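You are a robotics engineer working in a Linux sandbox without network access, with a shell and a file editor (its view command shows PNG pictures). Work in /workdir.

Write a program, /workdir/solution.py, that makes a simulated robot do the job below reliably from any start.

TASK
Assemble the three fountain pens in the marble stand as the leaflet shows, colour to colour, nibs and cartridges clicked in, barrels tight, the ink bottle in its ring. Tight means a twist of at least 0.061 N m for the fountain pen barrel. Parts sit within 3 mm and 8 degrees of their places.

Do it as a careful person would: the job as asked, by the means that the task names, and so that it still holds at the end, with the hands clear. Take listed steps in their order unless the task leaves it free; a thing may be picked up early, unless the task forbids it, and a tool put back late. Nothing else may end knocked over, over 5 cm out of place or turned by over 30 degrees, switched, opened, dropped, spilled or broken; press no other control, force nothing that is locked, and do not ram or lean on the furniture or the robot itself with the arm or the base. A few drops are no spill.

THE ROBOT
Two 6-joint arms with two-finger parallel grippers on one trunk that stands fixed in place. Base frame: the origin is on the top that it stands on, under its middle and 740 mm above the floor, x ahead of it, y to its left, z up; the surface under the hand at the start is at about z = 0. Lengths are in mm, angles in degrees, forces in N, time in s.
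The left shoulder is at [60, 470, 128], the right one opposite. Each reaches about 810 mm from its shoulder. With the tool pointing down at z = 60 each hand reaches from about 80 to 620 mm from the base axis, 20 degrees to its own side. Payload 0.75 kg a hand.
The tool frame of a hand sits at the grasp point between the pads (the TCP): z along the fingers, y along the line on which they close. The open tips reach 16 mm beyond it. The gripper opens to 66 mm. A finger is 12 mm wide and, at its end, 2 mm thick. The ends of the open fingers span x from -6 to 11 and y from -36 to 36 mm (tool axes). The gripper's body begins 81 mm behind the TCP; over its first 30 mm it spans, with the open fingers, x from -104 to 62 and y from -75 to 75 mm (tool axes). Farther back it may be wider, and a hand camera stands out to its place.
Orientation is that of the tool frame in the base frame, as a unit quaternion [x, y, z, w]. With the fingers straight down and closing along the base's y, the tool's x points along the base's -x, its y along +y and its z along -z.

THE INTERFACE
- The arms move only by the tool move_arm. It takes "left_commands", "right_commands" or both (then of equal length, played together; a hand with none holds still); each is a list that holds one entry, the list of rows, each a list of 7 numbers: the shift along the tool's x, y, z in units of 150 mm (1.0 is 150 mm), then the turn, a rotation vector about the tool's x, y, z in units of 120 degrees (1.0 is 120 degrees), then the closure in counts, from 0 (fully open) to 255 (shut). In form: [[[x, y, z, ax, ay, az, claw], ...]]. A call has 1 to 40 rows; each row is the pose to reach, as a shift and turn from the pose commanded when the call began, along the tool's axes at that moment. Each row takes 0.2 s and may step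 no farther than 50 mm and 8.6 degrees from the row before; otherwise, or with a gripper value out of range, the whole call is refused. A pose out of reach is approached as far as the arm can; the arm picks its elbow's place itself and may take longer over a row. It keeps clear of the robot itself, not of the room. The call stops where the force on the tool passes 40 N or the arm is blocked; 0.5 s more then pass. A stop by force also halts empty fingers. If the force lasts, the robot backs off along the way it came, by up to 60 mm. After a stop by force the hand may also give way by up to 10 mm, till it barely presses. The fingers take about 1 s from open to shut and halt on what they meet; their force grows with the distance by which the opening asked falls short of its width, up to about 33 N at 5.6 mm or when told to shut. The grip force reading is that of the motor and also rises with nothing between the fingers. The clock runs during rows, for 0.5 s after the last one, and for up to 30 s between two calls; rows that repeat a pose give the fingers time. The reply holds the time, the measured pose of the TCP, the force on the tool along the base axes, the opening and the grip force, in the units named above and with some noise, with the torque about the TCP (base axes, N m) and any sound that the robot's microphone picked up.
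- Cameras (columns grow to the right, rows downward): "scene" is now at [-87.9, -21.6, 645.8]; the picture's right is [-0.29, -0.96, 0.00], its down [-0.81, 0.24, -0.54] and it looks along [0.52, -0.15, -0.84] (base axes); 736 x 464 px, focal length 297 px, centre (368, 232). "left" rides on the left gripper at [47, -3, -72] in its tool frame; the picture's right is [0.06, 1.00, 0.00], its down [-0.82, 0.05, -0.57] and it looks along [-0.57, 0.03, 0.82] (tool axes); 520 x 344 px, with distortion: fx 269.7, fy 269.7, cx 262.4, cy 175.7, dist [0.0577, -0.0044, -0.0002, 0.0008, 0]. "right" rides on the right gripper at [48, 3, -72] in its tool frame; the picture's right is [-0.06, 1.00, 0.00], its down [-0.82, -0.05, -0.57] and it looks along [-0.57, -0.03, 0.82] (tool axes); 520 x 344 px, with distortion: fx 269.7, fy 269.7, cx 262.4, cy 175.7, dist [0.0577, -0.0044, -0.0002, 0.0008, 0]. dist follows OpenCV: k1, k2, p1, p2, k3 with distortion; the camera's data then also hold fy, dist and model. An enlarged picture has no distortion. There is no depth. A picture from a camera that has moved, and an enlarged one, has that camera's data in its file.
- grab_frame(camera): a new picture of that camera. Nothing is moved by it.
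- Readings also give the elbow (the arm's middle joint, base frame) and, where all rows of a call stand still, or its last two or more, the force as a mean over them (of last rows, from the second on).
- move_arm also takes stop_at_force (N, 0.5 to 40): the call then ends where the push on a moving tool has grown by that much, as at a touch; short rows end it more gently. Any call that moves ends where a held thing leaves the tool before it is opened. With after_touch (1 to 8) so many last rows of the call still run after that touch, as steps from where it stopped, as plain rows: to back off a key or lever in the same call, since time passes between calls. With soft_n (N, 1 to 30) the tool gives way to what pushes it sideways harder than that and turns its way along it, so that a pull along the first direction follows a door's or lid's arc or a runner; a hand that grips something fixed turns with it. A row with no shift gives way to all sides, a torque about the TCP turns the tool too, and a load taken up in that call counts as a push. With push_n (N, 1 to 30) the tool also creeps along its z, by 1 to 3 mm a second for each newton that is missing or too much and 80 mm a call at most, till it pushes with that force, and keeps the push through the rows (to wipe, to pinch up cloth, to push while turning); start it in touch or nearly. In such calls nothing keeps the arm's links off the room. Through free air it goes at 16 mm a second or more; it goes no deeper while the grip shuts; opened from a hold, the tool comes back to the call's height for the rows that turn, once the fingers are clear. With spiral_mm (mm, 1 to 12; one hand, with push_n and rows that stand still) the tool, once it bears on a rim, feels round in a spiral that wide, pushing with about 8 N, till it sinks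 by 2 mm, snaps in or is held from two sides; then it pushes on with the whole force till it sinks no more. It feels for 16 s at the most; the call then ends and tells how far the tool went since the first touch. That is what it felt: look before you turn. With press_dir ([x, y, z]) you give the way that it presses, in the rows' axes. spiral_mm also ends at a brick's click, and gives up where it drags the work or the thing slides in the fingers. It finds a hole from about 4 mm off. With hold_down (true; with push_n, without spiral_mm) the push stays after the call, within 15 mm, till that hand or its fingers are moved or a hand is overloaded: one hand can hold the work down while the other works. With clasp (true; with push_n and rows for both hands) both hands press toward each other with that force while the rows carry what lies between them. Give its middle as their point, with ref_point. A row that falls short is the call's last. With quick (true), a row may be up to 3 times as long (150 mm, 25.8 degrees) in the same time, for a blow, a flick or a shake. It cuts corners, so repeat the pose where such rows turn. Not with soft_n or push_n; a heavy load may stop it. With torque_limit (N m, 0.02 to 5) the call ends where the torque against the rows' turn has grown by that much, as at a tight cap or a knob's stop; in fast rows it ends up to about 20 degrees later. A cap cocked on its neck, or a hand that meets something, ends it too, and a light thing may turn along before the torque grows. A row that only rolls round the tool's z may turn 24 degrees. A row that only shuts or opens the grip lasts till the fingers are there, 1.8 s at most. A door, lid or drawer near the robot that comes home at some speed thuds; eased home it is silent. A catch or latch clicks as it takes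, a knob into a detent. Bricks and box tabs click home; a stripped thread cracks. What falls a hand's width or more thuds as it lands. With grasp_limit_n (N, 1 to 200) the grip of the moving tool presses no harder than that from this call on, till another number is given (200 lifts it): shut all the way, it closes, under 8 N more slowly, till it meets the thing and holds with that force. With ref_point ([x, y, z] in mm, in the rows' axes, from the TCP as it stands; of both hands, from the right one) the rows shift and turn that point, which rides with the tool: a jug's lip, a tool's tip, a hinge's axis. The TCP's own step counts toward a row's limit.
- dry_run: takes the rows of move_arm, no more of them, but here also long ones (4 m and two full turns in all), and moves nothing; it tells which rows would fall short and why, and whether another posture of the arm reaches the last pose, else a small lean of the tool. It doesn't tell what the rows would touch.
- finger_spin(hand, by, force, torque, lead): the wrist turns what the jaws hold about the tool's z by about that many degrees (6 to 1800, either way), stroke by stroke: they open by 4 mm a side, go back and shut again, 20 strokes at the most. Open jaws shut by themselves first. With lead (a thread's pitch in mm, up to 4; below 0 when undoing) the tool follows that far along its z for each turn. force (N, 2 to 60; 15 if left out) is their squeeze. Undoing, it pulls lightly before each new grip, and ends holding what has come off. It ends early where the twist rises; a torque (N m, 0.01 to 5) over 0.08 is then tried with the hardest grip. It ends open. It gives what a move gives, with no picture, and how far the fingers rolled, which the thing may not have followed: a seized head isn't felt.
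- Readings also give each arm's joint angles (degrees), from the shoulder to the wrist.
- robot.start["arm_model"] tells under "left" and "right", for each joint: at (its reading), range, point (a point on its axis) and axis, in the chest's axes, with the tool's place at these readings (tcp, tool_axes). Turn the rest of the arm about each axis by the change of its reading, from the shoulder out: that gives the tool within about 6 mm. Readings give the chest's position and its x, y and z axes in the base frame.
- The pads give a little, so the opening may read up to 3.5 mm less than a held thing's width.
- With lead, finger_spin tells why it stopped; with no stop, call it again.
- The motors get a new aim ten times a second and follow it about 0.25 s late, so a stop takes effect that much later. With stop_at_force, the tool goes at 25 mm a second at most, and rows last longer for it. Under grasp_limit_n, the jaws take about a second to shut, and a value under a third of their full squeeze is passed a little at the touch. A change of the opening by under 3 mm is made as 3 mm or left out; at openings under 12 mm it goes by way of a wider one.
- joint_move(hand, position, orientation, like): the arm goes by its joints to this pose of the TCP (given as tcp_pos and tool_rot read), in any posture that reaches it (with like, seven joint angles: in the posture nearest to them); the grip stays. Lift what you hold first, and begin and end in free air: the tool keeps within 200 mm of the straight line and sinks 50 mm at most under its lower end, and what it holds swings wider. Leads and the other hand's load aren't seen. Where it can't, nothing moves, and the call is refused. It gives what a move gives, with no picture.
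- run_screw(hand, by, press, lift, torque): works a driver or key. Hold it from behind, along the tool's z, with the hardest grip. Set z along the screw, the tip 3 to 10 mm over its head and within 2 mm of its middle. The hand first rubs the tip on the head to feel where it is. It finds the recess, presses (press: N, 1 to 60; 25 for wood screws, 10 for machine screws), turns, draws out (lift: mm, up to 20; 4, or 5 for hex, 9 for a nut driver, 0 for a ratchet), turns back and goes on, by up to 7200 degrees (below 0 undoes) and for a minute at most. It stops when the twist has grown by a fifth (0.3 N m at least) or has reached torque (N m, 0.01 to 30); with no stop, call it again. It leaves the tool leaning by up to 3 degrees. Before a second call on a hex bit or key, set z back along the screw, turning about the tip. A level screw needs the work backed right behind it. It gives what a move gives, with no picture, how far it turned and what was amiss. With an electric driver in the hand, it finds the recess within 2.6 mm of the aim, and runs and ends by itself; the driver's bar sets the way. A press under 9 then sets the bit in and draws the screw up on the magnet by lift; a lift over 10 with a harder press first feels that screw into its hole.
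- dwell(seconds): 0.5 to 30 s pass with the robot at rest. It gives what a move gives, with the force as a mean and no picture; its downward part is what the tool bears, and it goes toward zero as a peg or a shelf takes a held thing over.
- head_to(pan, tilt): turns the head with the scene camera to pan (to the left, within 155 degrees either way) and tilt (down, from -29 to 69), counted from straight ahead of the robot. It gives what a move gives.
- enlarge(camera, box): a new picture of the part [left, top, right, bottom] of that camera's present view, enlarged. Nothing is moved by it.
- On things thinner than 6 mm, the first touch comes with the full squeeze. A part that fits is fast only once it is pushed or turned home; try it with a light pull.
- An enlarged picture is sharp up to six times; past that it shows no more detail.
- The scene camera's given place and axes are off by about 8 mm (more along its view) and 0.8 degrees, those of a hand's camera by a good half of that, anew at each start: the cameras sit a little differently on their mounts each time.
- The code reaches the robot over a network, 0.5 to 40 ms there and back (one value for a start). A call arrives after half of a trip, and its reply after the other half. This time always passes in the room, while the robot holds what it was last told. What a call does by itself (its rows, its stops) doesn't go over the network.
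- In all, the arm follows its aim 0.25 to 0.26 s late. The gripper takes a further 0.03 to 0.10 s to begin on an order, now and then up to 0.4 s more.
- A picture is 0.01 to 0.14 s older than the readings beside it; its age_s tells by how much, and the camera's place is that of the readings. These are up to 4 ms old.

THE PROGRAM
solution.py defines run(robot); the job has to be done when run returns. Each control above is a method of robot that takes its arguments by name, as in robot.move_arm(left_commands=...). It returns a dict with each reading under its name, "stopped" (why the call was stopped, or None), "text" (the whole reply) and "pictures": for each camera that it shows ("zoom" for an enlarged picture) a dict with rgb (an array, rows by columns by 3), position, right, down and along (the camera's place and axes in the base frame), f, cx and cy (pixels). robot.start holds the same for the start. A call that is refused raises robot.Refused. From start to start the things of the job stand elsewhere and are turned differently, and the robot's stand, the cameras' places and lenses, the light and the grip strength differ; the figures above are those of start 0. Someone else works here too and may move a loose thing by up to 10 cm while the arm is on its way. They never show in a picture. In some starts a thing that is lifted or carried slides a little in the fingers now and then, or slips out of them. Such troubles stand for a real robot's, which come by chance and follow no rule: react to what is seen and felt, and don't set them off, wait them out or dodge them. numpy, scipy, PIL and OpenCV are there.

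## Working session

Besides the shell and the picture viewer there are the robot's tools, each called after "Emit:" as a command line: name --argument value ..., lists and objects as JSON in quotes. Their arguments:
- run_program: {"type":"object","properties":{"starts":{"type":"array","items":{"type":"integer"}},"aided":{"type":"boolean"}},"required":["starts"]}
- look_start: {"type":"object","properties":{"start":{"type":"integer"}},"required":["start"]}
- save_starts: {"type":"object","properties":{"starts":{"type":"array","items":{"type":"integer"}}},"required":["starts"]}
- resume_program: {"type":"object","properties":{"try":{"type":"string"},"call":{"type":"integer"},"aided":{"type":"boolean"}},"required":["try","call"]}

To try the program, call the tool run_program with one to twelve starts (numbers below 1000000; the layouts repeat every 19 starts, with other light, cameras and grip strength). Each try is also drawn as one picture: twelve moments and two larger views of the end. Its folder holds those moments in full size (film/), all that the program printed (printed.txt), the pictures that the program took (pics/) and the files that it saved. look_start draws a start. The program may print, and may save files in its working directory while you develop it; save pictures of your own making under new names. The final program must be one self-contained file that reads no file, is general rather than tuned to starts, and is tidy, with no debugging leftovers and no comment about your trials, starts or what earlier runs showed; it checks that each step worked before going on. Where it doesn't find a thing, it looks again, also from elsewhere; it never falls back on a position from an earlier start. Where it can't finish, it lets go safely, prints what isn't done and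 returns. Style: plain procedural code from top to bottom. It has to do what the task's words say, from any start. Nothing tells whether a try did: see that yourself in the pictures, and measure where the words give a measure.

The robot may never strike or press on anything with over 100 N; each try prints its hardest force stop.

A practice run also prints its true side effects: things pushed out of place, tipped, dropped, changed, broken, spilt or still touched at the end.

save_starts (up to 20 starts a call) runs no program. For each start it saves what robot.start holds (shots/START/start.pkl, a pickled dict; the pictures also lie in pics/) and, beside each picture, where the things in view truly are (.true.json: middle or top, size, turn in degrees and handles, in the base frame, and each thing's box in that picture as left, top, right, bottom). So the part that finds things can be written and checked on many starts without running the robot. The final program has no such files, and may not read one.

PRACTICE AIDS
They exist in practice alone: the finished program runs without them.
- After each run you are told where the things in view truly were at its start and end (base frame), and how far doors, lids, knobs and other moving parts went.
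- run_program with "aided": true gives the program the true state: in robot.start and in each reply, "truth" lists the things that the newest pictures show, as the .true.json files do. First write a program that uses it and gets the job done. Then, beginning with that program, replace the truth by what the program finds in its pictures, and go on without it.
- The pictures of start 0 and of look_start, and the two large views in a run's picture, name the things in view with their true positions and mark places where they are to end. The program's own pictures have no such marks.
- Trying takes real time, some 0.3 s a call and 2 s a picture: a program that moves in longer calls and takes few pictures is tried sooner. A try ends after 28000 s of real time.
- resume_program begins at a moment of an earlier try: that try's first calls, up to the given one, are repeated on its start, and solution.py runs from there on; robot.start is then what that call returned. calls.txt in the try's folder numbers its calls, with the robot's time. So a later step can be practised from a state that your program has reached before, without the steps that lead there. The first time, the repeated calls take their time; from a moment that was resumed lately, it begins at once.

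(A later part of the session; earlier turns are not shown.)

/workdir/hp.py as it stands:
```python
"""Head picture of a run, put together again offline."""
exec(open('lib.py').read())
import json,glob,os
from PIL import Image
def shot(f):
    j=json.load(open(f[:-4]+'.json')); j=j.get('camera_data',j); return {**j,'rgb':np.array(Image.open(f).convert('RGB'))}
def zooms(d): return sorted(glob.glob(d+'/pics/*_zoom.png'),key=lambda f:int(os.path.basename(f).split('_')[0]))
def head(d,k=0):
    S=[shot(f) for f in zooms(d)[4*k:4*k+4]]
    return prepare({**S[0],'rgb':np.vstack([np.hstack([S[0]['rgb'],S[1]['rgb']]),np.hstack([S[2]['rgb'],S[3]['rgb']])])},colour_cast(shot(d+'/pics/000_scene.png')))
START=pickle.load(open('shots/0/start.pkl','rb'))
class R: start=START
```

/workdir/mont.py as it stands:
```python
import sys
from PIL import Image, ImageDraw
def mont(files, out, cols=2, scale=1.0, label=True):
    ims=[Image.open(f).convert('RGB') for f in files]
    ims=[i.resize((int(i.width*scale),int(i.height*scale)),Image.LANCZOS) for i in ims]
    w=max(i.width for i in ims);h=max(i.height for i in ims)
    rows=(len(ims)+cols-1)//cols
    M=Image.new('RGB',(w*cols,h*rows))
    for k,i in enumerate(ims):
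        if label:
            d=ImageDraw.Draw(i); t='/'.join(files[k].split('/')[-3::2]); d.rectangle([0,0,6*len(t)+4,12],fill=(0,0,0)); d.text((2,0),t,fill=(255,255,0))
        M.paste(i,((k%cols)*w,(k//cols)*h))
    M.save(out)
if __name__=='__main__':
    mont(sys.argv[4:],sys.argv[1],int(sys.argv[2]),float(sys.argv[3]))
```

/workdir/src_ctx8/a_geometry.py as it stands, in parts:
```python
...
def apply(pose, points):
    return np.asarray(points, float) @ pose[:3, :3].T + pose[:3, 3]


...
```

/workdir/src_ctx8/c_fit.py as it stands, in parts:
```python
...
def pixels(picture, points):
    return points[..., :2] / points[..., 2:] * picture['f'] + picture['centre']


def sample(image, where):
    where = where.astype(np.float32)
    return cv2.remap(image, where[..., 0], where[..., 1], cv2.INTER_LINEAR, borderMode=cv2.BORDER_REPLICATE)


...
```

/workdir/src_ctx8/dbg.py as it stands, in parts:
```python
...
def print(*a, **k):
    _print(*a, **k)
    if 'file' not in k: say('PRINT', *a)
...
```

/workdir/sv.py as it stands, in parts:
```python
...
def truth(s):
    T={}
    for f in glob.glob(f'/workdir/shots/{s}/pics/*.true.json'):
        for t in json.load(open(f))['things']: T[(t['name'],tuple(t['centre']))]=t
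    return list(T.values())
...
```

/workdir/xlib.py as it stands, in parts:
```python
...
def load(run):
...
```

```bash
cd /workdir; cat src/j_work.py src/k_job.py src/h_hands.py
```

```text
# ---------------------------------------------------------------- taking a part

def go_and_see(cell, arm, part, grasp):
    """Goes to where the hand sees a part from 50 mm short of the grasp, and measures it."""
    set_jaws(cell, arm, gape_for(part) + (8 if lies(part) else 18))
    travel(cell, arm, grasp @ shift(z=-50))
    look(cell, arm, part, (8, 8, 3, 2, 2, 30 if part['kind'] == 'cap' else 1))


def close_in(cell, arm, part, grasp_of):
    """Brings the open fingers around a part, with a close look on the way."""
    set_jaws(cell, arm, gape_for(part))
    travel(cell, arm, grasp_of() @ shift(z=-42))
    move(cell, arm, grasp_of() @ shift(z=-24), 8)
    look(cell, arm, part, (1.5, 1.5, 1.5, 1.5, 1.5, 3 if part['kind'] == 'cap' else 0.5))
    move(cell, arm, grasp_of() @ shift(z=-15), 5)
    if creep(cell, arm, grasp_of(), 15 * grasp_of()[:3, 2]) > 4:
        raise Setback('something is in the way of the fingers')


def shut_on(cell, arm, part, force):
    if not part['width'] - 3.5 < set_jaws(cell, arm, 0, grasp_limit_n=force) < part['width'] + 3.5:
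        raise Setback('the fingers did not close on it')


def plan_grasp(cell, part, arms):
    plan = choose_grasp(cell, part, arms, obstacles(cell, part))[1]
    if plan is None:
        cell['missing'] = part
        raise Setback('the fingers cannot get at it')
    return plan


def fetch(cell, part):
    """Takes a part and lifts it clear."""
    arm, around, tilt = plan_grasp(cell, part, cell['arms'])
    make_ready(cell, arm)
    go_and_see(cell, arm, part, grasp_pose(part, around, tilt))
    _, around, tilt = plan_grasp(cell, part, [arm])
    close_in(cell, arm, part, lambda: grasp_pose(part, around, tilt))
    grasp, lift = grasp_pose(part, around, tilt), lift_of(part)
    off = apply(inv(tool_pose(cell, arm)), grasp[:3, 3])
    shut_on(cell, arm, part, 200)
    part.update(grip=shift(off[0], 0, off[2]) @ inv(grasp) @ part['pose'], on=None, sunk=0, sought=[], fumbles=0)
    arm['load'] = part
    move(cell, arm, shift(z=lift) @ tool_pose(cell, arm), 5)


def let_go(cell, arm):
    """Takes off the push, opens the fingers and draws them back."""
    part = arm['load']
    relax(cell, arm)
    part['pose'], part['grip'], arm['load'] = tool_pose(cell, arm) @ part['grip'], None, None
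    set_jaws(cell, arm, part['width'] + 14)
    move(cell, arm, tool_pose(cell, arm) @ shift(z=-35), 7)


def set_down(cell, arm):
    """Sets the load on a free spot of the table, turned so that it is easy to take from there to its seat."""
    part, solids, balls = arm['load'], obstacles(cell), hand_balls(arm['load']['width'] + 14)
    held = tool_pose(cell, arm) @ part['grip']
    ends = apply(held, [(0, 0, 0), (0, 0, part['length'])])
    resting = shift(*-ends.mean(0)[:2], part['radius'] * np.sin(np.radians(lean_of(held))) - ends[:, 2].min()) @ held
    spots = [(min(gaps(np.array([x, y, 20]), solids[1:]), 90) - np.hypot(x - 250, y) / 20, shift(x, y)) for x in range(80, 441, 30) for y in range(-330, 331, 30)]
    best = np.inf, None
    for (room, spot), yaw in product(distinct(spots, 45)[:10], range(0, 360, 30)):
        pose = spot @ turn(z=yaw) @ resting
        tool = pose @ inv(part['grip'])
        cost = burden(arm, [shift(z=5) @ tool, shift(z=40) @ tool], balls, solids) + 8 * ramp(room, 70, 30)
        if cost < best[0] and best[0] > 12:
            cost += min(choose_grasp(cell, {**part, 'pose': pose}, cell['arms'], solids)[0], 2 * OUT_OF_REACH)
            best = min(best, (cost, tool), key=lambda entry: entry[0])
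    if best[1] is None:
        raise Setback('there is no room to set it down')
    travel(cell, arm, shift(z=30) @ best[1])
    creep(cell, arm, shift(z=-4) @ best[1], np.array([0, 0, -34]))
    cell['missing'] = part
    let_go(cell, arm)


# ---------------------------------------------------------------- putting a part in

def view_of(cell, arm, target, pose):
    """How much of a target's outline the camera sees from a tool pose; what lies near the load's lower end counts most."""
    frame = {'f': HAND_F, 'centre': HAND_CENTRE, 'rgb': np.empty((344, 520, 0))}
    seen = inv(pose @ arm['mount']) @ target['pose']
    marks = in_picture(frame, outline(above(target['shape'], target['sunk']), seen, in_the_way(cell, arm, pose, target)), seen, False)
    mouth = apply(seat_of(cell, arm['load']), (0, 0, arm['load']['entry']))
    return marks['weight'] @ (0.2 + (norm(apply(target['pose'], marks['point']) - mouth, axis=1) < 40))


def side_view(cell, arm, target, hover):
    """A pose beside the hovering one, and no farther from it than need be, from which the camera sees the target well."""
    balls, solids = hand_balls(opening(cell, arm), arm['load']), obstacles(cell)
    least_gap, best = min(5, clearance(arm, [hover], balls, solids).min() - 1), (0, hover)
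    for radius, yaw in [(0, 0), *product((16, 26, 50, 80), range(0, 360, 45))]:
        pose = turn(z=yaw) @ shift(radius, 0, 4) @ turn(z=-yaw) @ hover
        if (radius < 50 or best[0] < 90) and reserve(arm, pose) > 2 and clearance(arm, straight(hover, pose, 15), balls, solids).min() > least_gap:
            best = max(best, (view_of(cell, arm, target, pose) / (1 + radius / 150), pose), key=lambda entry: entry[0])
    return best[1]


def look_at_target(cell, arm, target, touched):
    """Measures what is to take the load. A pen that the load has touched may hang on it; it is then to go down with it."""
    look(cell, arm, target, (4, 4, 2, 1, 1, 2), [shift(z=11) @ target['pose']] * (touched and target is not cell['stand']))
    rise = target['pose'][2, 3] - target['seat'][0]
    if rise > 6:
        put_thing(cell, target, shift(z=-rise) @ target['pose'])


def off_seat(cell, arm, seat):
    """Where the load's lower end is, along the seat's axes."""
    return (inv(seat) @ tool_pose(cell, arm) @ arm['load']['grip'])[:3, 3]


def is_down(cell, arm, seat):
    """Whether the load is past the rim of what takes it, and has not slid off beside it."""
    x, y, z = off_seat(cell, arm, seat)
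    return arm['load']['fast'] or np.hypot(x, y) < 6.5 and z < arm['load']['down']


def lower(cell, arm, seat, start):
    """Lowers the load from a height over its seat with a light push, and wriggles it where it catches on a rim."""
    grip = arm['load']['grip']
    move(cell, arm, seat @ shift(z=start) @ inv(grip), 5)
    creep(cell, arm, seat @ shift(z=-3) @ inv(grip), -(start + 3) * seat[:3, 2], grip[:3, 3])
    for angle in (8, 16, 8):
        if not is_down(cell, arm, seat):
            play(cell, arm, [arm['aim'] @ turn(z=angle * share) for share in (0.5, 1, 0.5, 0, -0.5, -1, -0.5, 0)])


def push(cell, arm, seat, force):
    """Pushes the load straight toward its seat."""
    grip = arm['load']['grip']
    press(cell, arm, seat @ shift(z=off_seat(cell, arm, seat)[2]) @ inv(grip), grip[:3, 3], -force * seat[:3, 2])


def click_in(cell, arm, seat):
    """Pushes harder and harder until the load is heard to snap in."""
    for force in (8, 12, 16, 20, 25):
        if not arm['load']['fast']:
            push(cell, arm, seat, force)
    if not arm['load']['fast']:
        raise Setback('it did not click in')


def is_in(cell, part):
    """Whether a part has clicked in or, if it is not one that clicks, was last seen in its seat."""
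    if part['fast'] or part['kind'] in CLICKING or part['grip'] is not None:
        return part['fast']
    off = inv(seat_of(cell, part)) @ part['pose']
    return norm(off[:2, 3]) < 8 and abs(off[2, 3]) < (7 if part['kind'] == 'barrel' else 4) and lean_of(off) < 8


def put_in(cell, arm):
    """Carries the load to its seat and puts it in. Where it lands on a rim, lifts it, looks and aims again."""
    part, target = arm['load'], target_of(cell, arm['load'])
    put_thing(cell, target, upright(target['pose'], target['seat'][0], target['length']))
    cost, yaw = best_turn(arm, part, part['grip'], seat_of(cell, part), obstacles(cell))
    if cost == np.inf or part['fumbles'] > 2:
        set_down(cell, arm)
        raise Setback('it has to be taken anew')
    top = start = part['entry'] + 13
    for count, (ahead, aside) in enumerate(((0, 0), (0, 0), (-1, 0), (0, 1), (0, -1), (1, 0))):
        if count and view_of(cell, arm, target, tool_pose(cell, arm)) < 25:
            move(cell, arm, shift(z=top - start) @ tool_pose(cell, arm), 5)
            start = top
        if start == top:
            travel(cell, arm, side_view(cell, arm, target, seat_of(cell, part) @ turn(z=yaw) @ shift(z=top) @ inv(part['grip'])))
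        look_at_target(cell, arm, target, count > 0)
        look_at_load(cell, arm)
        seat = shift(*tool_pose(cell, arm)[:2, :2] @ (ahead, aside)) @ seat_of(cell, part) @ turn(z=yaw)
        lower(cell, arm, seat, start)
        if is_down(cell, arm, seat):
            break
        start = off_seat(cell, arm, seat)[2] + 9
        relax(cell, arm)
        move(cell, arm, shift(z=9) @ tool_pose(cell, arm), 3)
    else:
        raise Setback(f'it stuck {start - 9:.0f} mm above its seat')
    if part['kind'] in CLICKING:
        click_in(cell, arm, seat)
    part.update(on=target, sunk=part['seat'][1])
    let_go(cell, arm)
    look(cell, arm, part, (2, 2, 3, 1, 1, 3))
    if not is_in(cell, part):
        raise Setback('it is not down on its seat')


# ---------------------------------------------------------------- screwing a barrel on

TIGHT, WRIST_FRICTION = 0.061, 0.045  # N m
THREAD = 1080  # degrees from the thread's start to its end, at 1 mm a turn


def choose_stroke(cell, barrel):
    """The hand, tilt and clockwise angles of a long stroke round the barrel, as nearly from above as the arms reach."""
    balls, solids, best = hand_balls(barrel['width'] + 12), obstacles(cell, barrel), (0, None)
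    for tilt, arm in product((0, -8, -16, -28, 28), cell['arms']):
        poses = [grasp_pose(barrel, -angle, tilt) for angle in range(0, 360, 5)]
        free = [min(reserve(arm, pose), reserve(arm, pose @ shift(z=-50)) + 6) > 10 for pose in poses] & (clearance(arm, poses, balls, solids).min(1) > 4)
        for first in range(72):
            count = np.r_[np.roll(free, -first)[:61], False].argmin()
            worth = count * (1 - abs(tilt) / 50) * (0.4 if tilt > 0 else 1) * (1.3 if arm is cell['arm'] else 1)
            if count > 10 and worth > best[0]:
                best = worth, (arm, tilt, 5 * np.arange(first, first + count))
    return best[1]


def twist(cell, arm, path):
    """Turns the hand along a path. Gives the torque that it then holds about its own axis, in N m:
    the mean of the reading and of what the wrist's lag behind its command tells."""
    follow(cell, arm, path)
    lag = np.radians(joints(arm, arm['aim'])[5] - present_joints(cell, arm)[5])
    return (STIFFNESS[5] * lag - tool_pose(cell, arm)[:3, 2] @ cell['now'][arm['name'] + '_torque']) / 2


def stroke(cell, arm, barrel, path):
    """Turns a held barrel along a path in steps of 5 degrees, two at a time near the thread's end, and tells whether it has
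    come tight: past that end the wrist then holds, at four steps, the torque asked on top of its own friction."""
    done, high = 0, 0
    while done < len(path) and high < 4:
        piece = path[done:done + (2 if barrel['turned'] > THREAD - 45 else 8)]
        torque = twist(cell, arm, piece)
        done += len(piece)
        barrel['turned'] += 5 * len(piece)
        high += torque > TIGHT + WRIST_FRICTION and barrel['turned'] > THREAD
    return high == 4


def tighten(cell, barrel):
    """Turns a barrel, stroke by stroke, until it is tight, and checks that it has gone all the way down."""
    put_thing(cell, barrel, upright(barrel['pose'], barrel['pose'][2, 3], barrel['length'] / 2))
    plan = choose_stroke(cell, barrel)
    if plan is None:
        raise Setback('no hand can turn it')
    arm, tilt, angles = plan
    make_ready(cell, arm)
    go_and_see(cell, arm, barrel, grasp_pose(barrel, -angles[0], tilt))
    close_in(cell, arm, barrel, lambda: grasp_pose(barrel, -angles[0], tilt))
    for turned in range(0, 1900, angles[-1] - angles[0]):
        path = [shift(z=-min(THREAD, turned + angle - angles[0]) / 360) @ grasp_pose(barrel, -angle, tilt) for angle in angles]
        shut_on(cell, arm, barrel, 28)
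        barrel['fast'] = True
        tight = stroke(cell, arm, barrel, path)
        set_jaws(cell, arm, barrel['width'] + 12)
        if tight:
            break
        follow(cell, arm, path[::-1])
        move(cell, arm, path[0])
    relax(cell, arm)
    move(cell, arm, tool_pose(cell, arm) @ shift(z=-40), 7)
    look(cell, arm, barrel, (2, 2, 3, 1, 1, 1))
    if not tight or barrel['pose'][2, 3] > barrel['seat'][0] + 5:
        raise Setback('it did not come tight at the end of its thread')


# ---------------------------------------------------------------- the job

def new_cell(robot):
    start = robot.start
    parts = [new_thing(kind, colour) for kind in ('cap', 'nib', 'cartridge', 'barrel') for colour in COLOURS] + [new_thing('bottle', BLACK)]
    stand, leaflet = new_thing('stand', shape=stand_shape(), fast=True), new_thing('leaflet')
    return {'robot': robot, 'now': start, 'first_pictures': start['pictures'], 'arms': [new_arm(name, start) for name in ('left', 'right')], 'arm': None,
            'stand': stand, 'leaflet': leaflet, 'parts': parts, 'things': [stand, leaflet, *parts], 'pens': {}, 'missing': None, 'upset': False,
            'cast': {camera: colour_cast(shot) for camera, shot in start['pictures'].items()}}


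def back_off(cell, arm):
    """Gets a hand, and its load, away from whatever it was working on."""
    part, tool = arm['load'], tool_pose(cell, arm)
    arm['tried'] += [tool] * (arm is cell['arm'])
    if part and not holds(cell, arm):
        part.update(pose=shift(*tool[:2, 3]), grip=None, on=None, sunk=0)
        cell['missing'], arm['load'] = part, None
    elif part and part['fast']:
        let_go(cell, arm)
    elif part:
        part.update(on=None, sunk=0, fumbles=part['fumbles'] + 1)
    with suppress(Setback):
        relax(cell, arm)
        if arm['load']:
            move(cell, arm, shift(z=np.clip(145 - (tool @ part['grip'])[2, 3], 0, 60)) @ tool, 7)
        elif tool[2, 3] < 220:
            set_jaws(cell, arm, max(opening(cell, arm) + 8, 26))
            move(cell, arm, tool_pose(cell, arm) @ shift(z=-45), 7)
    jump(cell, arm, resting_aim(cell, arm))


def persist(cell, name, step, *arguments):
    """Does a step, and after a setback backs off and does what remains of it. Tells whether it got done."""
    for arm in cell['arms']:
        arm['tried'] = []
    for _ in range(10):
        try:
            if cell['upset']:
                command(cell, 'dwell', seconds=1)
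                for arm in cell['arms']:
                    back_off(cell, arm)
                cell['upset'] = False
            step(cell, *arguments)
            return True
        except (Setback, cell['robot'].Refused) as setback:
            print(f'{name}: {setback}')
            cell['upset'] = True
    return False


def assemble(cell, part):
    if part['pose'] is None or cell['missing']:
        find_again(cell, cell['missing'] or part)
    if not is_in(cell, part):
        if part['grip'] is None:
            fetch(cell, part)
        put_in(cell, cell['arm'])
    target = target_of(cell, part)
    part.update(on=target, sunk=part['seat'][1])
    if part['kind'] == 'barrel':
        tighten(cell, part)
    if part['kind'] == 'cap':
        cell['pens'][part['colour']] = part
    if part['kind'] in CLICKING:
        rise = part['seat'][0] - target['seat'][0]
        target.update(shape=joined([target['shape'], placed(part['shape'], shift(z=rise))]), length=rise + part['length'])
        cell['things'] = [thing for thing in cell['things'] if thing is not part]
    part['fast'] = True


def clear_hands(cell):
    """Sets down what a hand still holds, and takes both hands away."""
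    for arm in cell['arms']:
        if arm['load']:
            set_down(cell, arm)
        park(cell, arm)
    cell['missing'] = None


def run(robot):
    cell, undone = new_cell(robot), []
    found = persist(cell, 'looking round', find_everything)
    for part in cell['parts']:
        if not found or any(other['colour'] == part['colour'] for other in undone):
            undone.append(part)
        elif not persist(cell, name_of(part), assemble, part):
            undone.append(part)
            persist(cell, 'clearing the hands', clear_hands)
    persist(cell, 'clearing the hands', clear_hands)
    print('Not done: ' + ', '.join(map(name_of, undone)) if undone else 'The three pens and the bottle are in the stand.')
# ---------------------------------------------------------------- choosing a hand and a grasp

TILTS = (0, -15, -30, -42, 15, 30, -54, 54, -66, 66, -78, -90)
OUT_OF_REACH, CRAMPED = 30, 45


def grasp_pose(part, around, tilt):
    """Where the tool takes a part: turned around its axis and tilted from it, the fingertips no lower than what it lies on."""
    held = part['pose'] @ turn(z=around) @ shift(z=part['hold'])
    pose = held @ turn(y=180 + tilt) @ shift(-3, 0, -10)
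    return shift(z=max(0, held[2, 3] - part['width'] / 2 - apply(pose, [(-1.2, 0, 16), (8.7, 0, 16)])[:, 2].min()) * lies(part)) @ pose


def ways_around(part, tilt):
    """The sides from which the fingers can take a part: any or a cap's flats if it stands, from above if it lies."""
    if lies(part):
        return [heading_of(part['pose'][2, :2]) + (180 if tilt < 0 else 0)]
    return range(30, 360, 60) if part['kind'] == 'cap' else range(0, 360, 15)


def lift_of(part):
    """How far a part has to be lifted to come clear of what it stands in or on."""
    return 12 + max(part['sunk'], part['on']['pose'][2, 3] + part['on']['length'] - part['pose'][2, 3] if part['on'] else 0)


def gape_for(part):
    """How wide the fingers are opened to go around a part."""
    return part['width'] + (10 if lies(part) else 18)


def pick_burden(arm, part, grasp, solids):
    """How awkward a grasp is. In the last resort the fingertips have to find their way in beside a loose part."""
    if reserve(arm, shift(z=lift_of(part)) @ grasp) < 2:
        return np.inf
    balls = hand_balls(gape_for(part))
    cost = burden(arm, [shift(z=4 * lies(part)) @ grasp, grasp @ shift(z=-50)], balls, solids)
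    if cost == np.inf and part['on'] is None:
        return CRAMPED + burden(arm, [grasp @ shift(z=-13), grasp @ shift(z=-50)], balls, solids)
    return cost


def best_turn(arm, part, grip, seat, solids):
    """How awkward it is to put a part in at the best turn about the seat's axis, and that turn. The camera has to see the seat."""
    if (seat @ inv(grip) @ arm['mount'])[2, 2] > (0.25 if part['kind'] in ('cap', 'bottle') else 0.05):
        return np.inf, 0
    balls, options = hand_balls(part['width'] + 12), []
    for yaw in range(0, 360, 60 if part['kind'] == 'cap' else 15):
        tool = seat @ turn(z=yaw) @ inv(grip)
        options.append((burden(arm, [tool, shift(z=part['entry'] + 15) @ tool, tool @ shift(z=-30)], balls, solids), yaw))
    return min(options)


def choose_grasp(cell, part, arms, solids):
    """How awkward the easiest way to take a part and put it in is, and the hand, side and tilt for it.
    Where no grasp serves for both, it is the easiest way to take the part at all."""
    best = np.inf, None
    for tilt, arm in product(TILTS, arms):
        cost = abs(tilt) / 15 + (tilt > 0) + 0.5 * (arm is not cell['arm']) + 0.5 * min(len(arm['tried']), 6)
        if cost < best[0]:
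            picking, around = min((pick_burden(arm, part, grasp_pose(part, around, tilt), solids), around) for around in ways_around(part, tilt))
            if cost + picking < best[0]:
                grip = inv(grasp_pose(part, around, tilt)) @ part['pose']
                total = cost + picking + min(best_turn(arm, part, grip, seat_of(cell, part), solids)[0], OUT_OF_REACH)
                best = min(best, (total, (arm, around, tilt)), key=lambda entry: entry[0])
    return best
```

```bash
cd /workdir; ls runs | tail -30 | tr '\n' ' '; echo; cat runs/043_start116/printed.txt; sed -n 125,200p runs/043_start116/calls.txt | cut -c1-170
```

```text
040_start96 040_start97 040_start98 040_start99 041_start100 041_start101 041_start102 041_start103 041_start104 041_start105 041_start107 041_start108 041_start109 041_start110 041_start111 041_start112 042_start104 043_start113 043_start114 043_start115 043_start116 043_start117 043_start118 043_start119 043_start120 043_start121 043_start122 043_start123 043_start127 044_start116 
blue cap: something is in the way of the fingers
blue cap: something is in the way of the fingers
blue cap: something is in the way of the fingers
blue cap: something is in the way of the fingers
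blue cap: something is in the way of the fingers
blue cap: something is in the way of the fingers
blue cap: something is in the way of the fingers
The three pens and the bottle are in the stand.
125 225.7 s move_arm
126 227.6 s move_arm
127 227.7 s enlarge
128 229.0 s move_arm
129 233.8 s move_arm
130 233.8 s enlarge
131 235.1 s enlarge
132 236.3 s move_arm
133 238.9 s move_arm
134 240.2 s move_arm
135 240.3 s enlarge
136 241.9 s move_arm
137 243.2 s move_arm
138 245.1 s move_arm
139 246.7 s dwell
140 247.6 s move_arm
141 248.5 s move_arm
142 250.7 s move_arm
143 251.4 s joint_move
144 252.1 s move_arm
145 252.9 s joint_move
146 259.5 s move_arm
147 260.2 s joint_move
148 261.1 s move_arm
149 266.3 s move_arm
150 266.4 s enlarge
151 268.0 s enlarge
152 269.4 s move_arm
153 270.5 s move_arm
154 271.8 s move_arm
155 271.9 s enlarge
156 273.6 s move_arm
157 275.0 s move_arm
158 276.9 s move_arm
159 278.4 s dwell
160 279.2 s move_arm
161 279.9 s joint_move
162 280.8 s move_arm
163 282.1 s move_arm
164 284.3 s move_arm
165 285.0 s joint_move
166 286.1 s move_arm
167 292.9 s move_arm
168 294.4 s move_arm
169 294.5 s enlarge
170 296.0 s enlarge
171 297.3 s move_arm
172 298.5 s move_arm
173 299.8 s move_arm
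174 299.9 s enlarge
175 301.6 s move_arm
176 302.9 s move_arm
177 304.8 s move_arm
178 306.4 s dwell
179 307.1 s move_arm
180 307.8 s joint_move
181 308.8 s move_arm
182 309.7 s move_arm
183 311.8 s move_arm
184 312.6 s joint_move
185 321.0 s move_arm
186 322.4 s move_arm
187 323.1 s joint_move
188 324.0 s move_arm
189 332.6 s move_arm
190 335.3 s move_arm
191 335.4 s enlarge
192 336.8 s enlarge
193 338.0 s move_arm
194 339.2 s move_arm
195 340.5 s move_arm
196 340.6 s enlarge
197 342.3 s move_arm
198 343.6 s move_arm
199 345.6 s move_arm
200 347.1 s dwell
```

```bash
cd /workdir; d=runs/043_start116/pics; python3 mont.py tmp/m.png 4 0.7 $d/129_zoom.png $d/130_zoom.png $d/150_zoom.png $d/153_zoom.png $d/154_zoom.png $d/159_zoom.png $d/175_zoom.png $d/176_zoom.png; ls $d | wc -l; df -h /workdir | tail -1
```

```text
416
/dev/vda        252G   29G   53G  35% /
```

View /workdir/tmp/m.png

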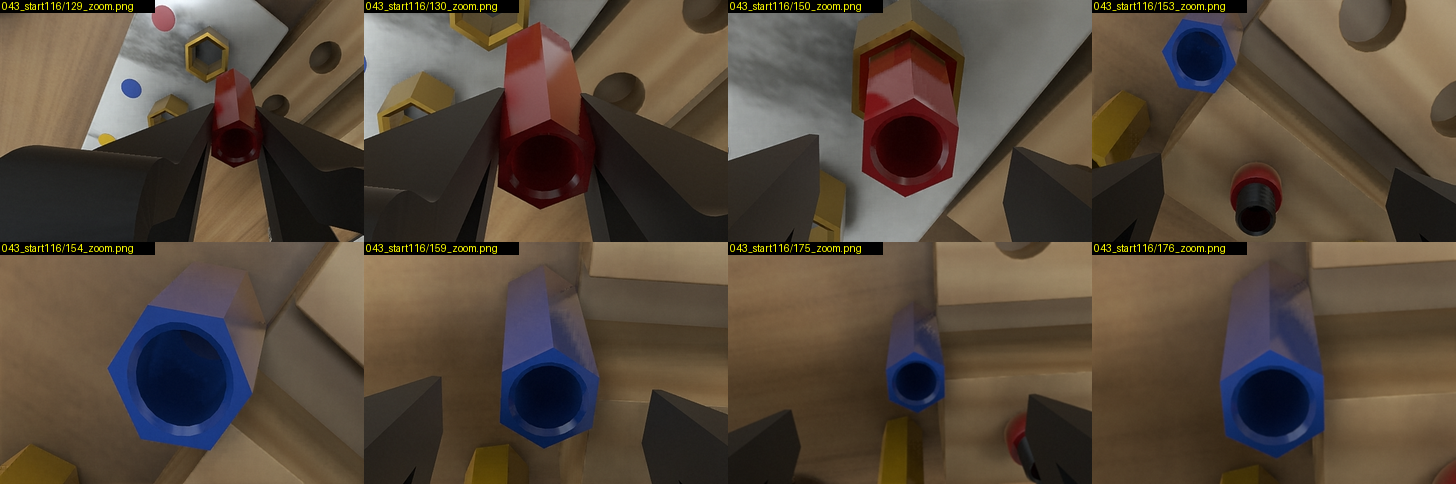

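```bash
cd /workdir; cat src/f_plan.py; sed -n 1,171p src/b_shapes.py | sed -n 95,171p
```

```text
# ---------------------------------------------------------------- room to move
# A solid is a box or a rod: the inverse of its middle's pose, its half sizes, and whether it is round.

def box(pose, low, high):
    low, high = np.array(low, float), np.array(high, float)
    return inv(pose @ shift(*(low + high) / 2)), (high - low) / 2, False


def rod(pose, radius, low, high):
    return inv(pose @ shift(z=(low + high) / 2)), np.array([radius, (high - low) / 2]), True


# The table, the wall at its right end, the head's mast and the arms' bases.
FURNITURE = [box(np.eye(4), (-900, -1500, -100), (1500, 1500, 0)), box(np.eye(4), (-900, -1500, 0), (1500, -605, 1000)),
             rod(np.eye(4), 50, 0, 30), rod(turn(y=-19), 52, 0, 650),
             rod(shift(60, 470), 120, 0, 25), rod(shift(60, -470), 120, 0, 25), rod(shift(60, 470), 85, 0, 150), rod(shift(60, -470), 85, 0, 150)]


def solids_of(thing):
    pose, kind = thing['pose'], thing['kind']
    if kind == 'stand':
        sockets = [rod(pose @ shift(*place), 13.5, 0, 48) for place in SOCKETS.values()]
        return [box(pose, (-118, -42, 0), (118, 42, SLAB_TOP)), rod(pose @ shift(*RING), 26, 0, 32), *sockets]
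    if kind == 'leaflet':
        return [box(pose @ turn(y=24), (-12, -218, 0), (120, 218, 302))]
    if kind == 'holder':
        return [box(pose, (-50, -72, 0), (51, 72, 32)), box(pose, (-50, -72, 0), (-8, 72, thing['length']))]
    return [rod(pose, thing['radius'], 0, thing['length'])]


def obstacles(cell, *but):
    things = [thing for thing in cell['things'] if thing['pose'] is not None and thing['grip'] is None and not any(thing is other for other in but)]
    unseen = [box(np.eye(4), (430, -900, 0), (900, 900, 270)), box(np.eye(4), (0, -900, 0), (900, 900, 100))]
    return FURNITURE + unseen * (not things) + [solid for thing in things for solid in solids_of(thing)]


def gaps(points, solids):
    """Each point's distance from the nearest solid."""
    least = np.full(points.shape[:-1], np.inf)
    for to_local, half, is_round in solids:
        local = np.abs(apply(to_local, points))
        beyond = (np.stack([np.hypot(local[..., 0], local[..., 1]), local[..., 2]], -1) if is_round else local) - half
        least = np.minimum(least, norm(np.maximum(beyond, 0), axis=-1) + np.minimum(beyond.max(-1), 0))
    return least


def hand_balls(width, load=None):
    """Balls (x, y, z, radius) that cover the hand and its load."""
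    balls = [(x, y, z, 6) for x in np.linspace(-104, 62, 13) for y in np.linspace(-75, 75, 12) for z in (-81, -111)
             if z == -81 or x in (-104, 62) or abs(y) == 75]
    balls += [(47, 0, -76, 22), (0, 0, -140, 60), (0, 0, -200, 50)]
    for z in (16, 10, 3, -5, -14, -24, -36, -50, -65):
        a, b, c, d = finger_section(z)
        balls += [(x, side * (width / 2 + y), z, 0) for x in (a, (a + b) / 2, b) for y in (c, d) for side in (-1, 1)]
    if load:
        radius = load['radius']
        balls += [(*apply(load['grip'], (0, 0, z)), radius) for z in np.linspace(radius, load['length'] - radius, 6)]
    return np.array(balls)


def clearance(arm, poses, balls, solids):
    """The gap that each ball, the forearm and the back of the upper arm leave at each pose."""
    points = []
    for pose in poses:
        q = joints_for(arm, pose)
        elbow, wrist, _ = links(arm, q)
        back = apply(shift(*arm['shoulder']) @ turn(z=q[0]) @ turn(y=q[1]), [(-22, -52, 315), (-22, 52, 315)])
        points.append(np.vstack([apply(pose, balls[:, :3]), np.linspace(wrist, elbow, 7)[1:5], back]))
    return gaps(np.array(points), solids) - np.r_[balls[:, 3], [45] * 4, 0, 0]


def burden(arm, poses, balls, solids):
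    """How awkward poses are, by how near they come to the joints' limits, to things, and to poses that were tried in vain.
    The fingertips need the least room."""
    room = min(reserve(arm, pose) for pose in poses)
    if room < 2:
        return np.inf
    gap = (clearance(arm, poses, balls, solids) * np.r_[1 + 5 * ramp(balls[:, 2], -40, 16), [1] * 6]).min()
    again = sum(np.exp(-norm(to_twist(inv(tried) @ poses[0]) / [150, 150, 150, 40, 40, 40]) ** 2) for tried in arm['tried'])
    return 3 * ramp(room, 22, 2) ** 2 + 6 * ramp(gap, 25, 2) ** 2 + 2 * again if gap > 2 else np.inf


def is_hidden(points, eye, solids):
    """Whether most of the points lie in or behind solids, seen from an eye."""
    return (gaps(points[:, None] + unit(eye - points)[:, None] * np.arange(0, 400, 4)[:, None], solids).min(1) < 0).mean() > 0.5


def joint_path(arm, corners):
    path = []
    for a, b in zip(corners, corners[1:]):
        count = int((np.abs(b - a) / [3.5, 3, 3.5, 5, 5, 5.5]).max()) + 1
        path += [true_pose(arm, a + (b - a) * k / count, arm['error']) for k in range(1, count + 1)]
    return path


def routes(arm, start, goal):
    """Paths from one pose to another: raised more and more at either end, and at last with the hand carried high between them,
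    the upper arm leaning back or forward."""
    for lean, (up, down) in product((None, -25, -5, 20), sorted(product((0, 35, 70, 140, 210), repeat=2), key=sum)):
        out = [joints_for(arm, shift(z=z) @ start) for z in range(0, up + 1, 35)]
        back = [joints_for(arm, shift(z=z) @ goal) for z in range(down, -1, -35)]
        between = [] if lean is None else [np.array([q[0], lean, 70 - lean, 0, 100, q[5]]) for q in (out[-1], back[0])]
        yield joint_path(arm, [out[0], *np.clip(out[1:] + between + back, JOINT_RANGE[0] + [0, 0, 12, 0, 0, 0], JOINT_RANGE[1])])


def travel(cell, arm, goal):
    """Takes the tool to a pose by the first route that keeps well clear of everything, or else by the clearest."""
    start = tool_pose(cell, arm)
    balls, solids = hand_balls(opening(cell, arm), arm['load']), obstacles(cell)
    ends = clearance(arm, [start, goal], balls, solids).min(1)
    best = -np.inf, None
    for path in routes(arm, start, goal):
        gap, places = clearance(arm, path, balls, solids).min(1), np.array(path)[:, :3, 3]
        ways = [places - pose[:3, 3] for pose in (start, goal)]
        wanted_gap = np.min([end + 0.25 * norm(way, axis=1) for end, way in zip(ends, ways)], axis=0).clip(max=35)
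        wanted_height = np.min([pose[2, 3] + 0.3 * norm(way[:, :2], axis=1) for pose, way in zip((start, goal), ways)], axis=0).clip(max=170)
        spare = min((gap - wanted_gap).min() + 4, 0.2 * (places[:, 2] - wanted_height).min() + 3)
        if gap.min() > min(*ends, 4) - 2 and spare > best[0] + 1:
            best = spare, path
        if best[0] > 0:
            break
    if best[1] is None:
        raise Setback(f"the {arm['name']} arm has no clear way")
    follow(cell, arm, best[1], settle=2)


def pointing_down(place, yaw, tilt=0):
    return shift(*place) @ turn(z=yaw) @ turn(y=180 + tilt)


def park(cell, arm):
    """Takes the hand up and back to beside its own base."""
    home = pointing_down((230, 470 * arm['side'], 330), 0)
    if norm(tool_pose(cell, arm)[:3, 3] - home[:3, 3]) > 50:
        travel(cell, arm, home)
        jump(cell, arm, links(arm, joints_for(arm, home))[2])


    return joined(pieces)


def part_shape(kind, c):
    if kind == 'cap':
        return joined([lathe([(0, 0, c), (6.65, 0, c), (8.23, 1.4, c), (8.23, 58, c), (6.5, 58, c)], 6, (3,), True),
                       lathe([(7.3, 58, c), (6.95, 58, c), (5.93, 57, c), (5.93, 40, c)], creases=(1, 2))])
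    if kind == 'nib':
        return lathe([(0, 19.8, BLACK), (4.36, 19.8, BLACK), (5.57, 42.2, c), (7.78, 42.2, c), (7.36, 52, c), (5.57, 52, BLACK),
                      (5.57, 62.7, BLACK), (4.85, 64, BLACK), (4.02, 63.2, c), (4.02, 52, c)], creases=(4, 7))
    if kind == 'cartridge':
        return lathe([(0, 0, c), (2.3, 0, c), (3.69, 3.2, c), (3.69, 30.95, WHITE), (3.69, 34.95, c), (3.69, 35.9, c), (3, 38, c), (0, 38, c)], creases=(6,))
    if kind == 'barrel':
        return lathe([(5.8, 0, c), (7.77, 0, BRASS), (7.77, 3, c), (7.69, 51, c), (6.7, 73, c), (4.9, 77, c), (0, 77, c)], creases=(5,))
    return lathe([(0, 0, PLAIN), (20.5, 0, PLAIN), (22, 1.5, PLAIN), (22.3, 9.6, WHITE), (22.3, 27.7, BLACK), (20.55, 31.5, BLACK), (18.6, 35, BLACK),
                  (13.45, 39, BLACK), (13.45, 51.7, BLACK), (12.1, 53, BLACK), (0, 53, BLACK)])


def finger_section(z):
    """A finger's cut at a tool z: x from, x to, and from how far to how far behind its pad."""
    tip, root = np.array([-1.14, 8.63, -0.11, 2.22]), np.array([-17.48, 17.91, 4.51, 22.38])
    return tip + (root - tip) * (15.94 - z) / 45.94


def finger_shape(width):
    """Both fingers in the tool frame. Only their front part has edges to measure."""
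    def finger(z):
        a, b, c, d = finger_section(z)
        return (a, b, width / 2 + c, width / 2 + d, z), (a, b, -width / 2 - d, -width / 2 - c, z)

    return above(joined([loft(root, tip, BLACK) for root, tip in zip(finger(-65), finger(15.94))]), -25)


def new_thing(kind, colour=None, **facts):
    """sunk is how deep a thing sits in something, on what it moves with, fast whether it is to stay there, grip its pose
    in the hand that holds it, and sought where it was looked for in vain."""
    thing = {'kind': kind, 'colour': colour, 'shape': None, 'length': 0, 'seat': (0, 0), 'pose': None, 'sunk': 0, 'on': None,
             'fast': False, 'grip': None, 'sought': [], 'fumbles': 0, 'turned': 0}
    if kind in PARTS:
        thing.update(PARTS[kind], shape=part_shape(kind, colour), sunk=PARTS[kind]['home'][1])
    return {**thing, **facts}


def lies(part):
    return lean_of(part['pose']) > 30


def name_of(thing):
    return f"{COLOURS.get(thing['colour'], '')} {thing['kind']}".strip()


def put_thing(cell, thing, pose):
    """Gives a thing a new pose; what sits on it goes along."""
    for other in cell['things']:
        if other['on'] is thing:
            put_thing(cell, other, pose @ inv(thing['pose']) @ other['pose'])
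    thing['pose'] = pose


def seen_at(cell, thing, pose):
    """Gives a thing the pose in which it was seen; a holder that it stands in has moved with it."""
    if thing['on'] and thing['on']['kind'] == 'holder':
        put_thing(cell, thing['on'], shift(*(pose - thing['pose'])[:3, 3]) @ thing['on']['pose'])
    put_thing(cell, thing, pose)


def target_of(cell, part):
    return cell['stand'] if part['kind'] in ('cap', 'bottle') else cell['pens'][part['colour']]


def seat_of(cell, part):
    """The pose in which a part is to end, but for its turn."""
    target = target_of(cell, part)
    place = SOCKETS.get(part['colour'], RING) if target is cell['stand'] else (0, 0)
    return target['pose'] @ shift(*place, part['seat'][0] - target['seat'][0])
```

```bash
cd /workdir; cat src/d_arm.py; cat lib.py; cat sv.py
```

```text
# ---------------------------------------------------------------- the arms
# The readings come from the motors. An arm's 'error' holds what truly has to be added
# to its six joints and to its shoulder's place.

UPPER_ARM, UPPER_ARM_BEND, FOREARM, HAND = 305.85, 11.227, 300.0, 199.7
JOINT_RANGE = np.array([[-165, -95, 12, -160, 14, -168], [165, 66, 170, 160, 121, 168]])
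STIFFNESS = np.array([43, 265, 227, 10, 37, 10.4])  # N m per radian


def new_arm(name, start):
    side = 1 if name == 'left' else -1
    arm = {'name': name, 'side': side, 'shoulder': np.array([60.0, 470.0 * side, 128.0]), 'claw': 0, 'load': None,
           'error': np.zeros(9), 'ready': False, 'tried': []}
    arm['aim'] = read_pose(start, arm)
    arm['mount'] = arm['stated_mount'] = inv(arm['aim']) @ camera_of(start['pictures'][name])
    return arm


def links(arm, q):
    """Elbow, wrist and tool pose at these joint angles."""
    base = shift(*arm['shoulder']) @ turn(z=q[0])
    elbow = base @ turn(y=q[1] + UPPER_ARM_BEND) @ shift(z=UPPER_ARM)
    wrist = elbow @ turn(y=q[2] - UPPER_ARM_BEND) @ shift(z=FOREARM)
    return elbow[:3, 3], wrist[:3, 3], wrist @ turn(z=q[3]) @ turn(y=q[4]) @ turn(z=q[5]) @ shift(z=HAND)


def joints(arm, pose):
    """Joint angles for a tool pose; beyond reach, those of the stretched arm."""
    x, y, z = pose[:3, 3] - HAND * pose[:3, 2] - arm['shoulder']
    span = np.sqrt(x * x + y * y + z * z)
    heading, slope = np.degrees(np.arctan2([y, np.hypot(x, y)], [x, z]))
    excess = UPPER_ARM ** 2 - FOREARM ** 2
    raised, lowered = np.degrees(np.arccos(np.clip([(span ** 2 + excess) / (2 * UPPER_ARM * span), (span ** 2 - excess) / (2 * FOREARM * span)], -1, 1)))
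    m = (turn(z=heading) @ turn(y=slope + lowered))[:3, :3].T @ pose[:3, :3]
    wrist = np.degrees([np.arctan2(m[1, 2], m[0, 2]), np.arccos(np.clip(m[2, 2], -1, 1)), np.arctan2(m[2, 1], -m[2, 0])])
    return np.r_[heading, slope - raised - UPPER_ARM_BEND, raised + lowered + UPPER_ARM_BEND, wrist]


def true_pose(arm, q, error):
    return shift(*error[6:]) @ links(arm, q + error[:6])[2]


def joints_for(arm, pose):
    """The joint readings at which the tool truly has a pose."""
    return joints(arm, shift(*-arm['error'][6:]) @ pose) - arm['error'][:6]


def reserve(arm, pose):
    """How many degrees a pose leaves to the nearest joint limit; below zero it is out of reach."""
    q = joints_for(arm, pose)
    return min((q - JOINT_RANGE[0]).min(), (JOINT_RANGE[1] - q).min(), q[2] - UPPER_ARM_BEND - 14)


def read_pose(readings, arm):
    pose = shift(*readings[arm['name'] + '_tcp_pos'])
    pose[:3, :3] = Rotation.from_quat(readings[arm['name'] + '_tool_rot']).as_matrix()
    return pose


def present_joints(cell, arm):
    return joints(arm, read_pose(cell['now'], arm))


def tool_pose(cell, arm):
    return true_pose(arm, present_joints(cell, arm), arm['error'])


def opening(cell, arm):
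    return cell['now'][arm['name'] + '_width']


def holds(cell, arm):
    return opening(cell, arm) > 0.45 * arm['load']['width']


def command(cell, control, **arguments):
    """Works a control and keeps its readings. A snap means that the part in the hand has clicked in."""
    cell['now'] = getattr(cell['robot'], control)(**arguments)
    if any(line.startswith('heard') and 'snap' in line for line in cell['now']['text'].splitlines()):
        for arm in cell['arms']:
            if arm['load'] and arm['load']['kind'] in CLICKING:
                arm['load']['fast'] = True
    return cell['now']


def play(cell, arm, aims, **options):
    """Sends the tool through these commanded poses."""
    while aims:
        rows = [to_twist(inv(arm['aim']) @ aim) / [150, 150, 150, 120, 120, 120] for aim in aims[:40]]
        count = next((k for k, row in enumerate(rows) if norm(row[3:]) > 1.4), len(rows))
        reply = command(cell, 'move_arm', **{arm['name'] + '_commands': [[[*map(float, row), arm['claw']] for row in rows[:count]]]}, **options)
        if reply['stopped'] or 'out of reach' in reply['text']:
            arm['aim'] = resting_aim(cell, arm)
            raise Setback(f"the {arm['name']} arm stopped: {reply['stopped'] or 'out of reach'}")
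        arm['aim'], aims = aims[count - 1], aims[count:]
        if arm['load'] and not holds(cell, arm):
            raise Setback('it left the fingers')


def straight(start, end, stride):
    way = to_twist(inv(start) @ end)
    count = int(max(norm(way[:3]) / stride, norm(way[3:]) / 6)) + 1
    return [start @ from_twist(way * k / count) for k in range(1, count + 1)]


def friction_band(arm, q):
    """The least and the greatest lead of the command over each joint that leave it at rest."""
    _, wrist, tool = links(arm, q)
    reach = norm(((wrist + tool[:3, 3]) / 2 - arm['shoulder'])[:2])
    return np.array([[-0.08, 0.35 - 0.0045 * reach, -0.75, -0.1, -0.15, -0.1], [0.08, 0.38 - 0.0016 * reach, -0.2, 0.1, 0.1, 0.15]])


def follow(cell, arm, path, settle=0):
    """Takes the tool through true poses, leading each joint by what its friction and load hold back, and waits so many rows."""
    q = present_joints(cell, arm)
    lead, aims = joints(arm, arm['aim']) - q, [arm['aim']]
    for k, pose in enumerate(path):
        goal = joints_for(arm, pose)
        low, high = friction_band(arm, goal)
        edge = np.where(goal > q, high, low)
        short = (edge - lead) * (goal - q) > 0
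        lead = lead + (edge - lead) * np.where(short, ramp(np.abs(goal - q), 0.02, 0.12), 0.4)
        for aim in [q + lead] * (k == 0 and len(path) > 1) + [goal + lead]:
            aims += straight(aims[-1], links(arm, aim)[2], 45)
        q = goal
    play(cell, arm, aims[1:] + aims[-1:] * settle)


def move(cell, arm, pose, stride=10):
    follow(cell, arm, straight(tool_pose(cell, arm), pose, stride))


def resting_aim(cell, arm):
    """The commanded pose that leaves the arm where it is."""
    q = present_joints(cell, arm)
    return links(arm, q + friction_band(arm, q).mean(0))[2]


def relax(cell, arm):
    """Takes off whatever the arm presses or pulls with."""
    play(cell, arm, straight(arm['aim'], resting_aim(cell, arm), 10))


def press(cell, arm, pose, point, force):
    """Holds the tool at a true pose while one of its points pushes with a force, given in N along the base axes."""
    q = joints_for(arm, pose)
    levers = np.array([apply(links(arm, q + e)[2], point) - apply(links(arm, q - e)[2], point) for e in np.eye(6)]) / np.radians(2000)
    give = np.degrees(levers @ force / STIFFNESS)
    low, high = friction_band(arm, q)
    lead = give + low + (high - low) * ramp(give, -0.1, 0.1)
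    play(cell, arm, straight(arm['aim'], links(arm, q + lead)[2], 3))


def lack(cell, arm, pose, point=(0, 0, 0)):
    """How far a point of the tool still is from where a tool pose would have it, along the base axes."""
    return apply(pose, point) - apply(tool_pose(cell, arm), point)


def creep(cell, arm, end, way, point=(0, 0, 0)):
    """Goes straight to a pose in small steps, from a way (a vector) short of it, and aims off by what a point of the tool
    has missed so far. Ends early where the tool is held up. Gives the distance that is left."""
    trim, along = np.zeros(3), unit(way)
    for share in np.linspace(1, 0, int(norm(way) / 3.2) + 2)[1:]:
        pose = shift(*-share * way) @ end
        move(cell, arm, shift(*trim) @ pose, 2)
        miss = lack(cell, arm, pose, point)
        trim = np.clip(trim + 0.5 * miss, -3, 3)
        if miss @ along > 5.5:
            break
    return lack(cell, arm, end, point) @ along


def set_jaws(cell, arm, width, **options):
    arm['claw'] = int(np.clip(255 * (1 - width / 66), 0, 255))
    play(cell, arm, [arm['aim']], **options)
    return opening(cell, arm)


def jump(cell, arm, aim):
    """Goes to a commanded pose by the joints, which also makes the commanded pose known again."""
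    like = np.insert(joints(arm, aim) * [-arm['side'], 1, 1, -arm['side'], 1, -arm['side']], 2, 0)
    with suppress(cell['robot'].Refused):
        command(cell, 'joint_move', hand=arm['name'], position=aim[:3, 3].tolist(),
                orientation=Rotation.from_matrix(aim[:3, :3]).as_quat().tolist(), like=like.tolist())
        arm['aim'] = aim


import glob
for f in sorted(glob.glob('/workdir/src/[a-k]_*.py')): exec(compile(open(f).read(), f, 'exec'))
import pickle
np.set_printoptions(precision=2, suppress=True, linewidth=220)
from lib import *
import glob, json
def mosaic(s):
    rows=pickle.load(open(glob.glob(f'/workdir/runs/01[89]_start{s}/tiles.pkl')[0],'rb')); a=rows[0][0]
    return {**a,'rgb':np.vstack([np.hstack([t['rgb'] for t in r]) for r in rows])}
def truth(s):
    T={}
    for f in glob.glob(f'/workdir/shots/{s}/pics/*.true.json'):
        for t in json.load(open(f))['things']: T[(t['name'],tuple(t['centre']))]=t
    return list(T.values())
def start(s): return pickle.load(open(f'/workdir/shots/{s}/start.pkl','rb'))
def picture(s): return prepare(mosaic(s),colour_cast(start(s)['pictures']['scene']))
```

```bash
cd /workdir; cat s1.py; ls runs/043_start116 runs/043_start116/pics | head -30; ls runs | sed 's/_start.*//' | uniq -c | tr '\n' ' '; python3 - <<'E'
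from sv import *
for t in truth(2): print(t['name'],t['centre'],t.get('turn'),{k:v for k,v in t.items() if k not in('name','centre','turn','box')} if 'holder' in t['name'] or 'stand' in t['name'] else '')
E
```

```text
from sv import *
import sys,time
NAME=dict(cap='pen cap',nib='nib section',cartridge='ink cartridge',barrel='barrel',bottle='ink bottle')
class R: pass
if __name__=='__main__':
  for s in map(int,sys.argv[1:]):
    t0=time.time(); p=picture(s); T=truth(s); R.start=start(s); cell=new_cell(R); find_stand(cell,p); cell['leaflet']['pose']=find_leaflet(p); survey(cell,p); st=cell['stand']
    ts=[t for t in T if 'stand' in t['name']][0]; d=st['pose'][:2,3]-ts['centre'][:2]; E=[]
    for part in cell['parts']:
        tt=np.array([t['centre'][:2] for t in T if NAME[part['kind']] in t['name']]+[[1e3,1e3]])
        E.append(-1 if part['pose'] is None else int(norm(tt-(part['pose'][:2,3]-d),axis=1).min()))
    print(s,E,[(round(heading_of(h['pose'][:3,0]))) for h in cell['things'] if h['kind']=='holder'],round(time.time()-t0),flush=True)
    pickle.dump({k:v for k,v in cell.items() if k not in('now','robot','first_pictures')},open(f'tmp/cell{s}.pkl','wb'))
runs/043_start116:
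calls.txt
film
film.png
pics
printed.txt
solution.py

runs/043_start116/pics:
000_left.json
000_left.png
000_right.json
000_right.png
000_scene.json
000_scene.png
007_zoom.json
007_zoom.png
008_zoom.json
008_zoom.png
009_zoom.json
009_zoom.png
010_zoom.json
010_zoom.png
013_zoom.json
013_zoom.png
014_zoom.json
014_zoom.png
015_zoom.json
015_zoom.png
016_zoom.json
      1 001       1 003       1 004       1 005       2 006       1 007       1 008       1 009       1 010       2 011       1 012       1 013       1 014       1 015       1 016       1 017      10 018       9 019       1 020       3 021       1 022       4 023       1 024      10 025       1 026      12 027       2 028       1 029      12 030       1 031       1 032       1 033       1 034      12 035       3 036       1 037      12 038       8 039      12 040      12 041       1 042      12 043       1 044 marble pen stand [157.0, -54.0, 24.0] None {'size': [236.0, 84.0, 48.0], 'yaw': -90.0, 'tilt': 0, 'foot_top_z': [0.0, 48.0]}
fountain pen cap [306.0, 256.0, 29.0] None 
fountain pen cap [262.0, 6.0, 29.0] None 
fountain pen cap [305.0, -33.0, 29.0] None 
ink bottle [342.0, -94.0, 27.0] None 
nib section [298.0, 91.0, 44.0] None 
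ink cartridge [173.0, -345.0, 37.0] None 
fountain pen barrel [208.0, -282.0, 57.0] None 
nib section [308.0, 181.0, 44.0] None 
ink cartridge [155.0, -304.0, 37.0] None 
fountain pen barrel [225.0, -323.0, 57.0] None 
nib section [303.0, 136.0, 44.0] None 
ink cartridge [138.0, -262.0, 37.0] None 
fountain pen barrel [191.0, -240.0, 57.0] None 
letter block [313.0, 515.0, 21.0] None 
thumb nut [405.0, 540.0, 7.0] None 
```

```bash
cd /workdir; cat > hb.py <<'E'
"""Benchmark of flat_places variants on the head pictures of all runs."""
exec(open('hp.py').read())
import sys
def truth(s):
    T={}
    for f in glob.glob(f'/workdir/shots/{s}/pics/*.true.json'):
        for t in json.load(open(f))['things']: T[(t['name'],tuple(t['centre']))]=t
    return list(T.values())
def runs():
    out=[]
    for d in sorted(glob.glob('runs/0[2-9]*')):
        z=zooms(d)
        if len(z)<4 or not os.path.exists(d+'/pics/000_scene.png'): continue
        a=shot(z[0])
        if abs(a['f']-1000)<120 and a['position'][2]>550 and a['rgb'].shape[1]>700: out.append(d)
    return out
if __name__=='__main__':
    R_=runs(); print(len(R_))
    grid=np.moveaxis(np.mgrid[-100:660:4, -540:540:4, 14:15], 0, -1)[:, :, 0]
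    D={}
    for d in R_:
        p=head(d); w=pixels(p, apply(inv(p['pose']), grid))
        D[d]=(np.stack([sample(m,w) for m in p['maps']]).astype(np.float16), sample(p['rgb'],w).astype(np.uint8))
    pickle.dump(D,open('tmp/hb.pkl','wb'))
E
time python3 hb.py; grep -n "RED, BLUE" src/b_shapes.py
```

```text
116
6:RED, BLUE, YELLOW, BRASS, MARBLE, BLACK, WHITE, PLAIN = range(8)
real	1m1.346s
user	0m56.612s
sys	0m4.257s
```

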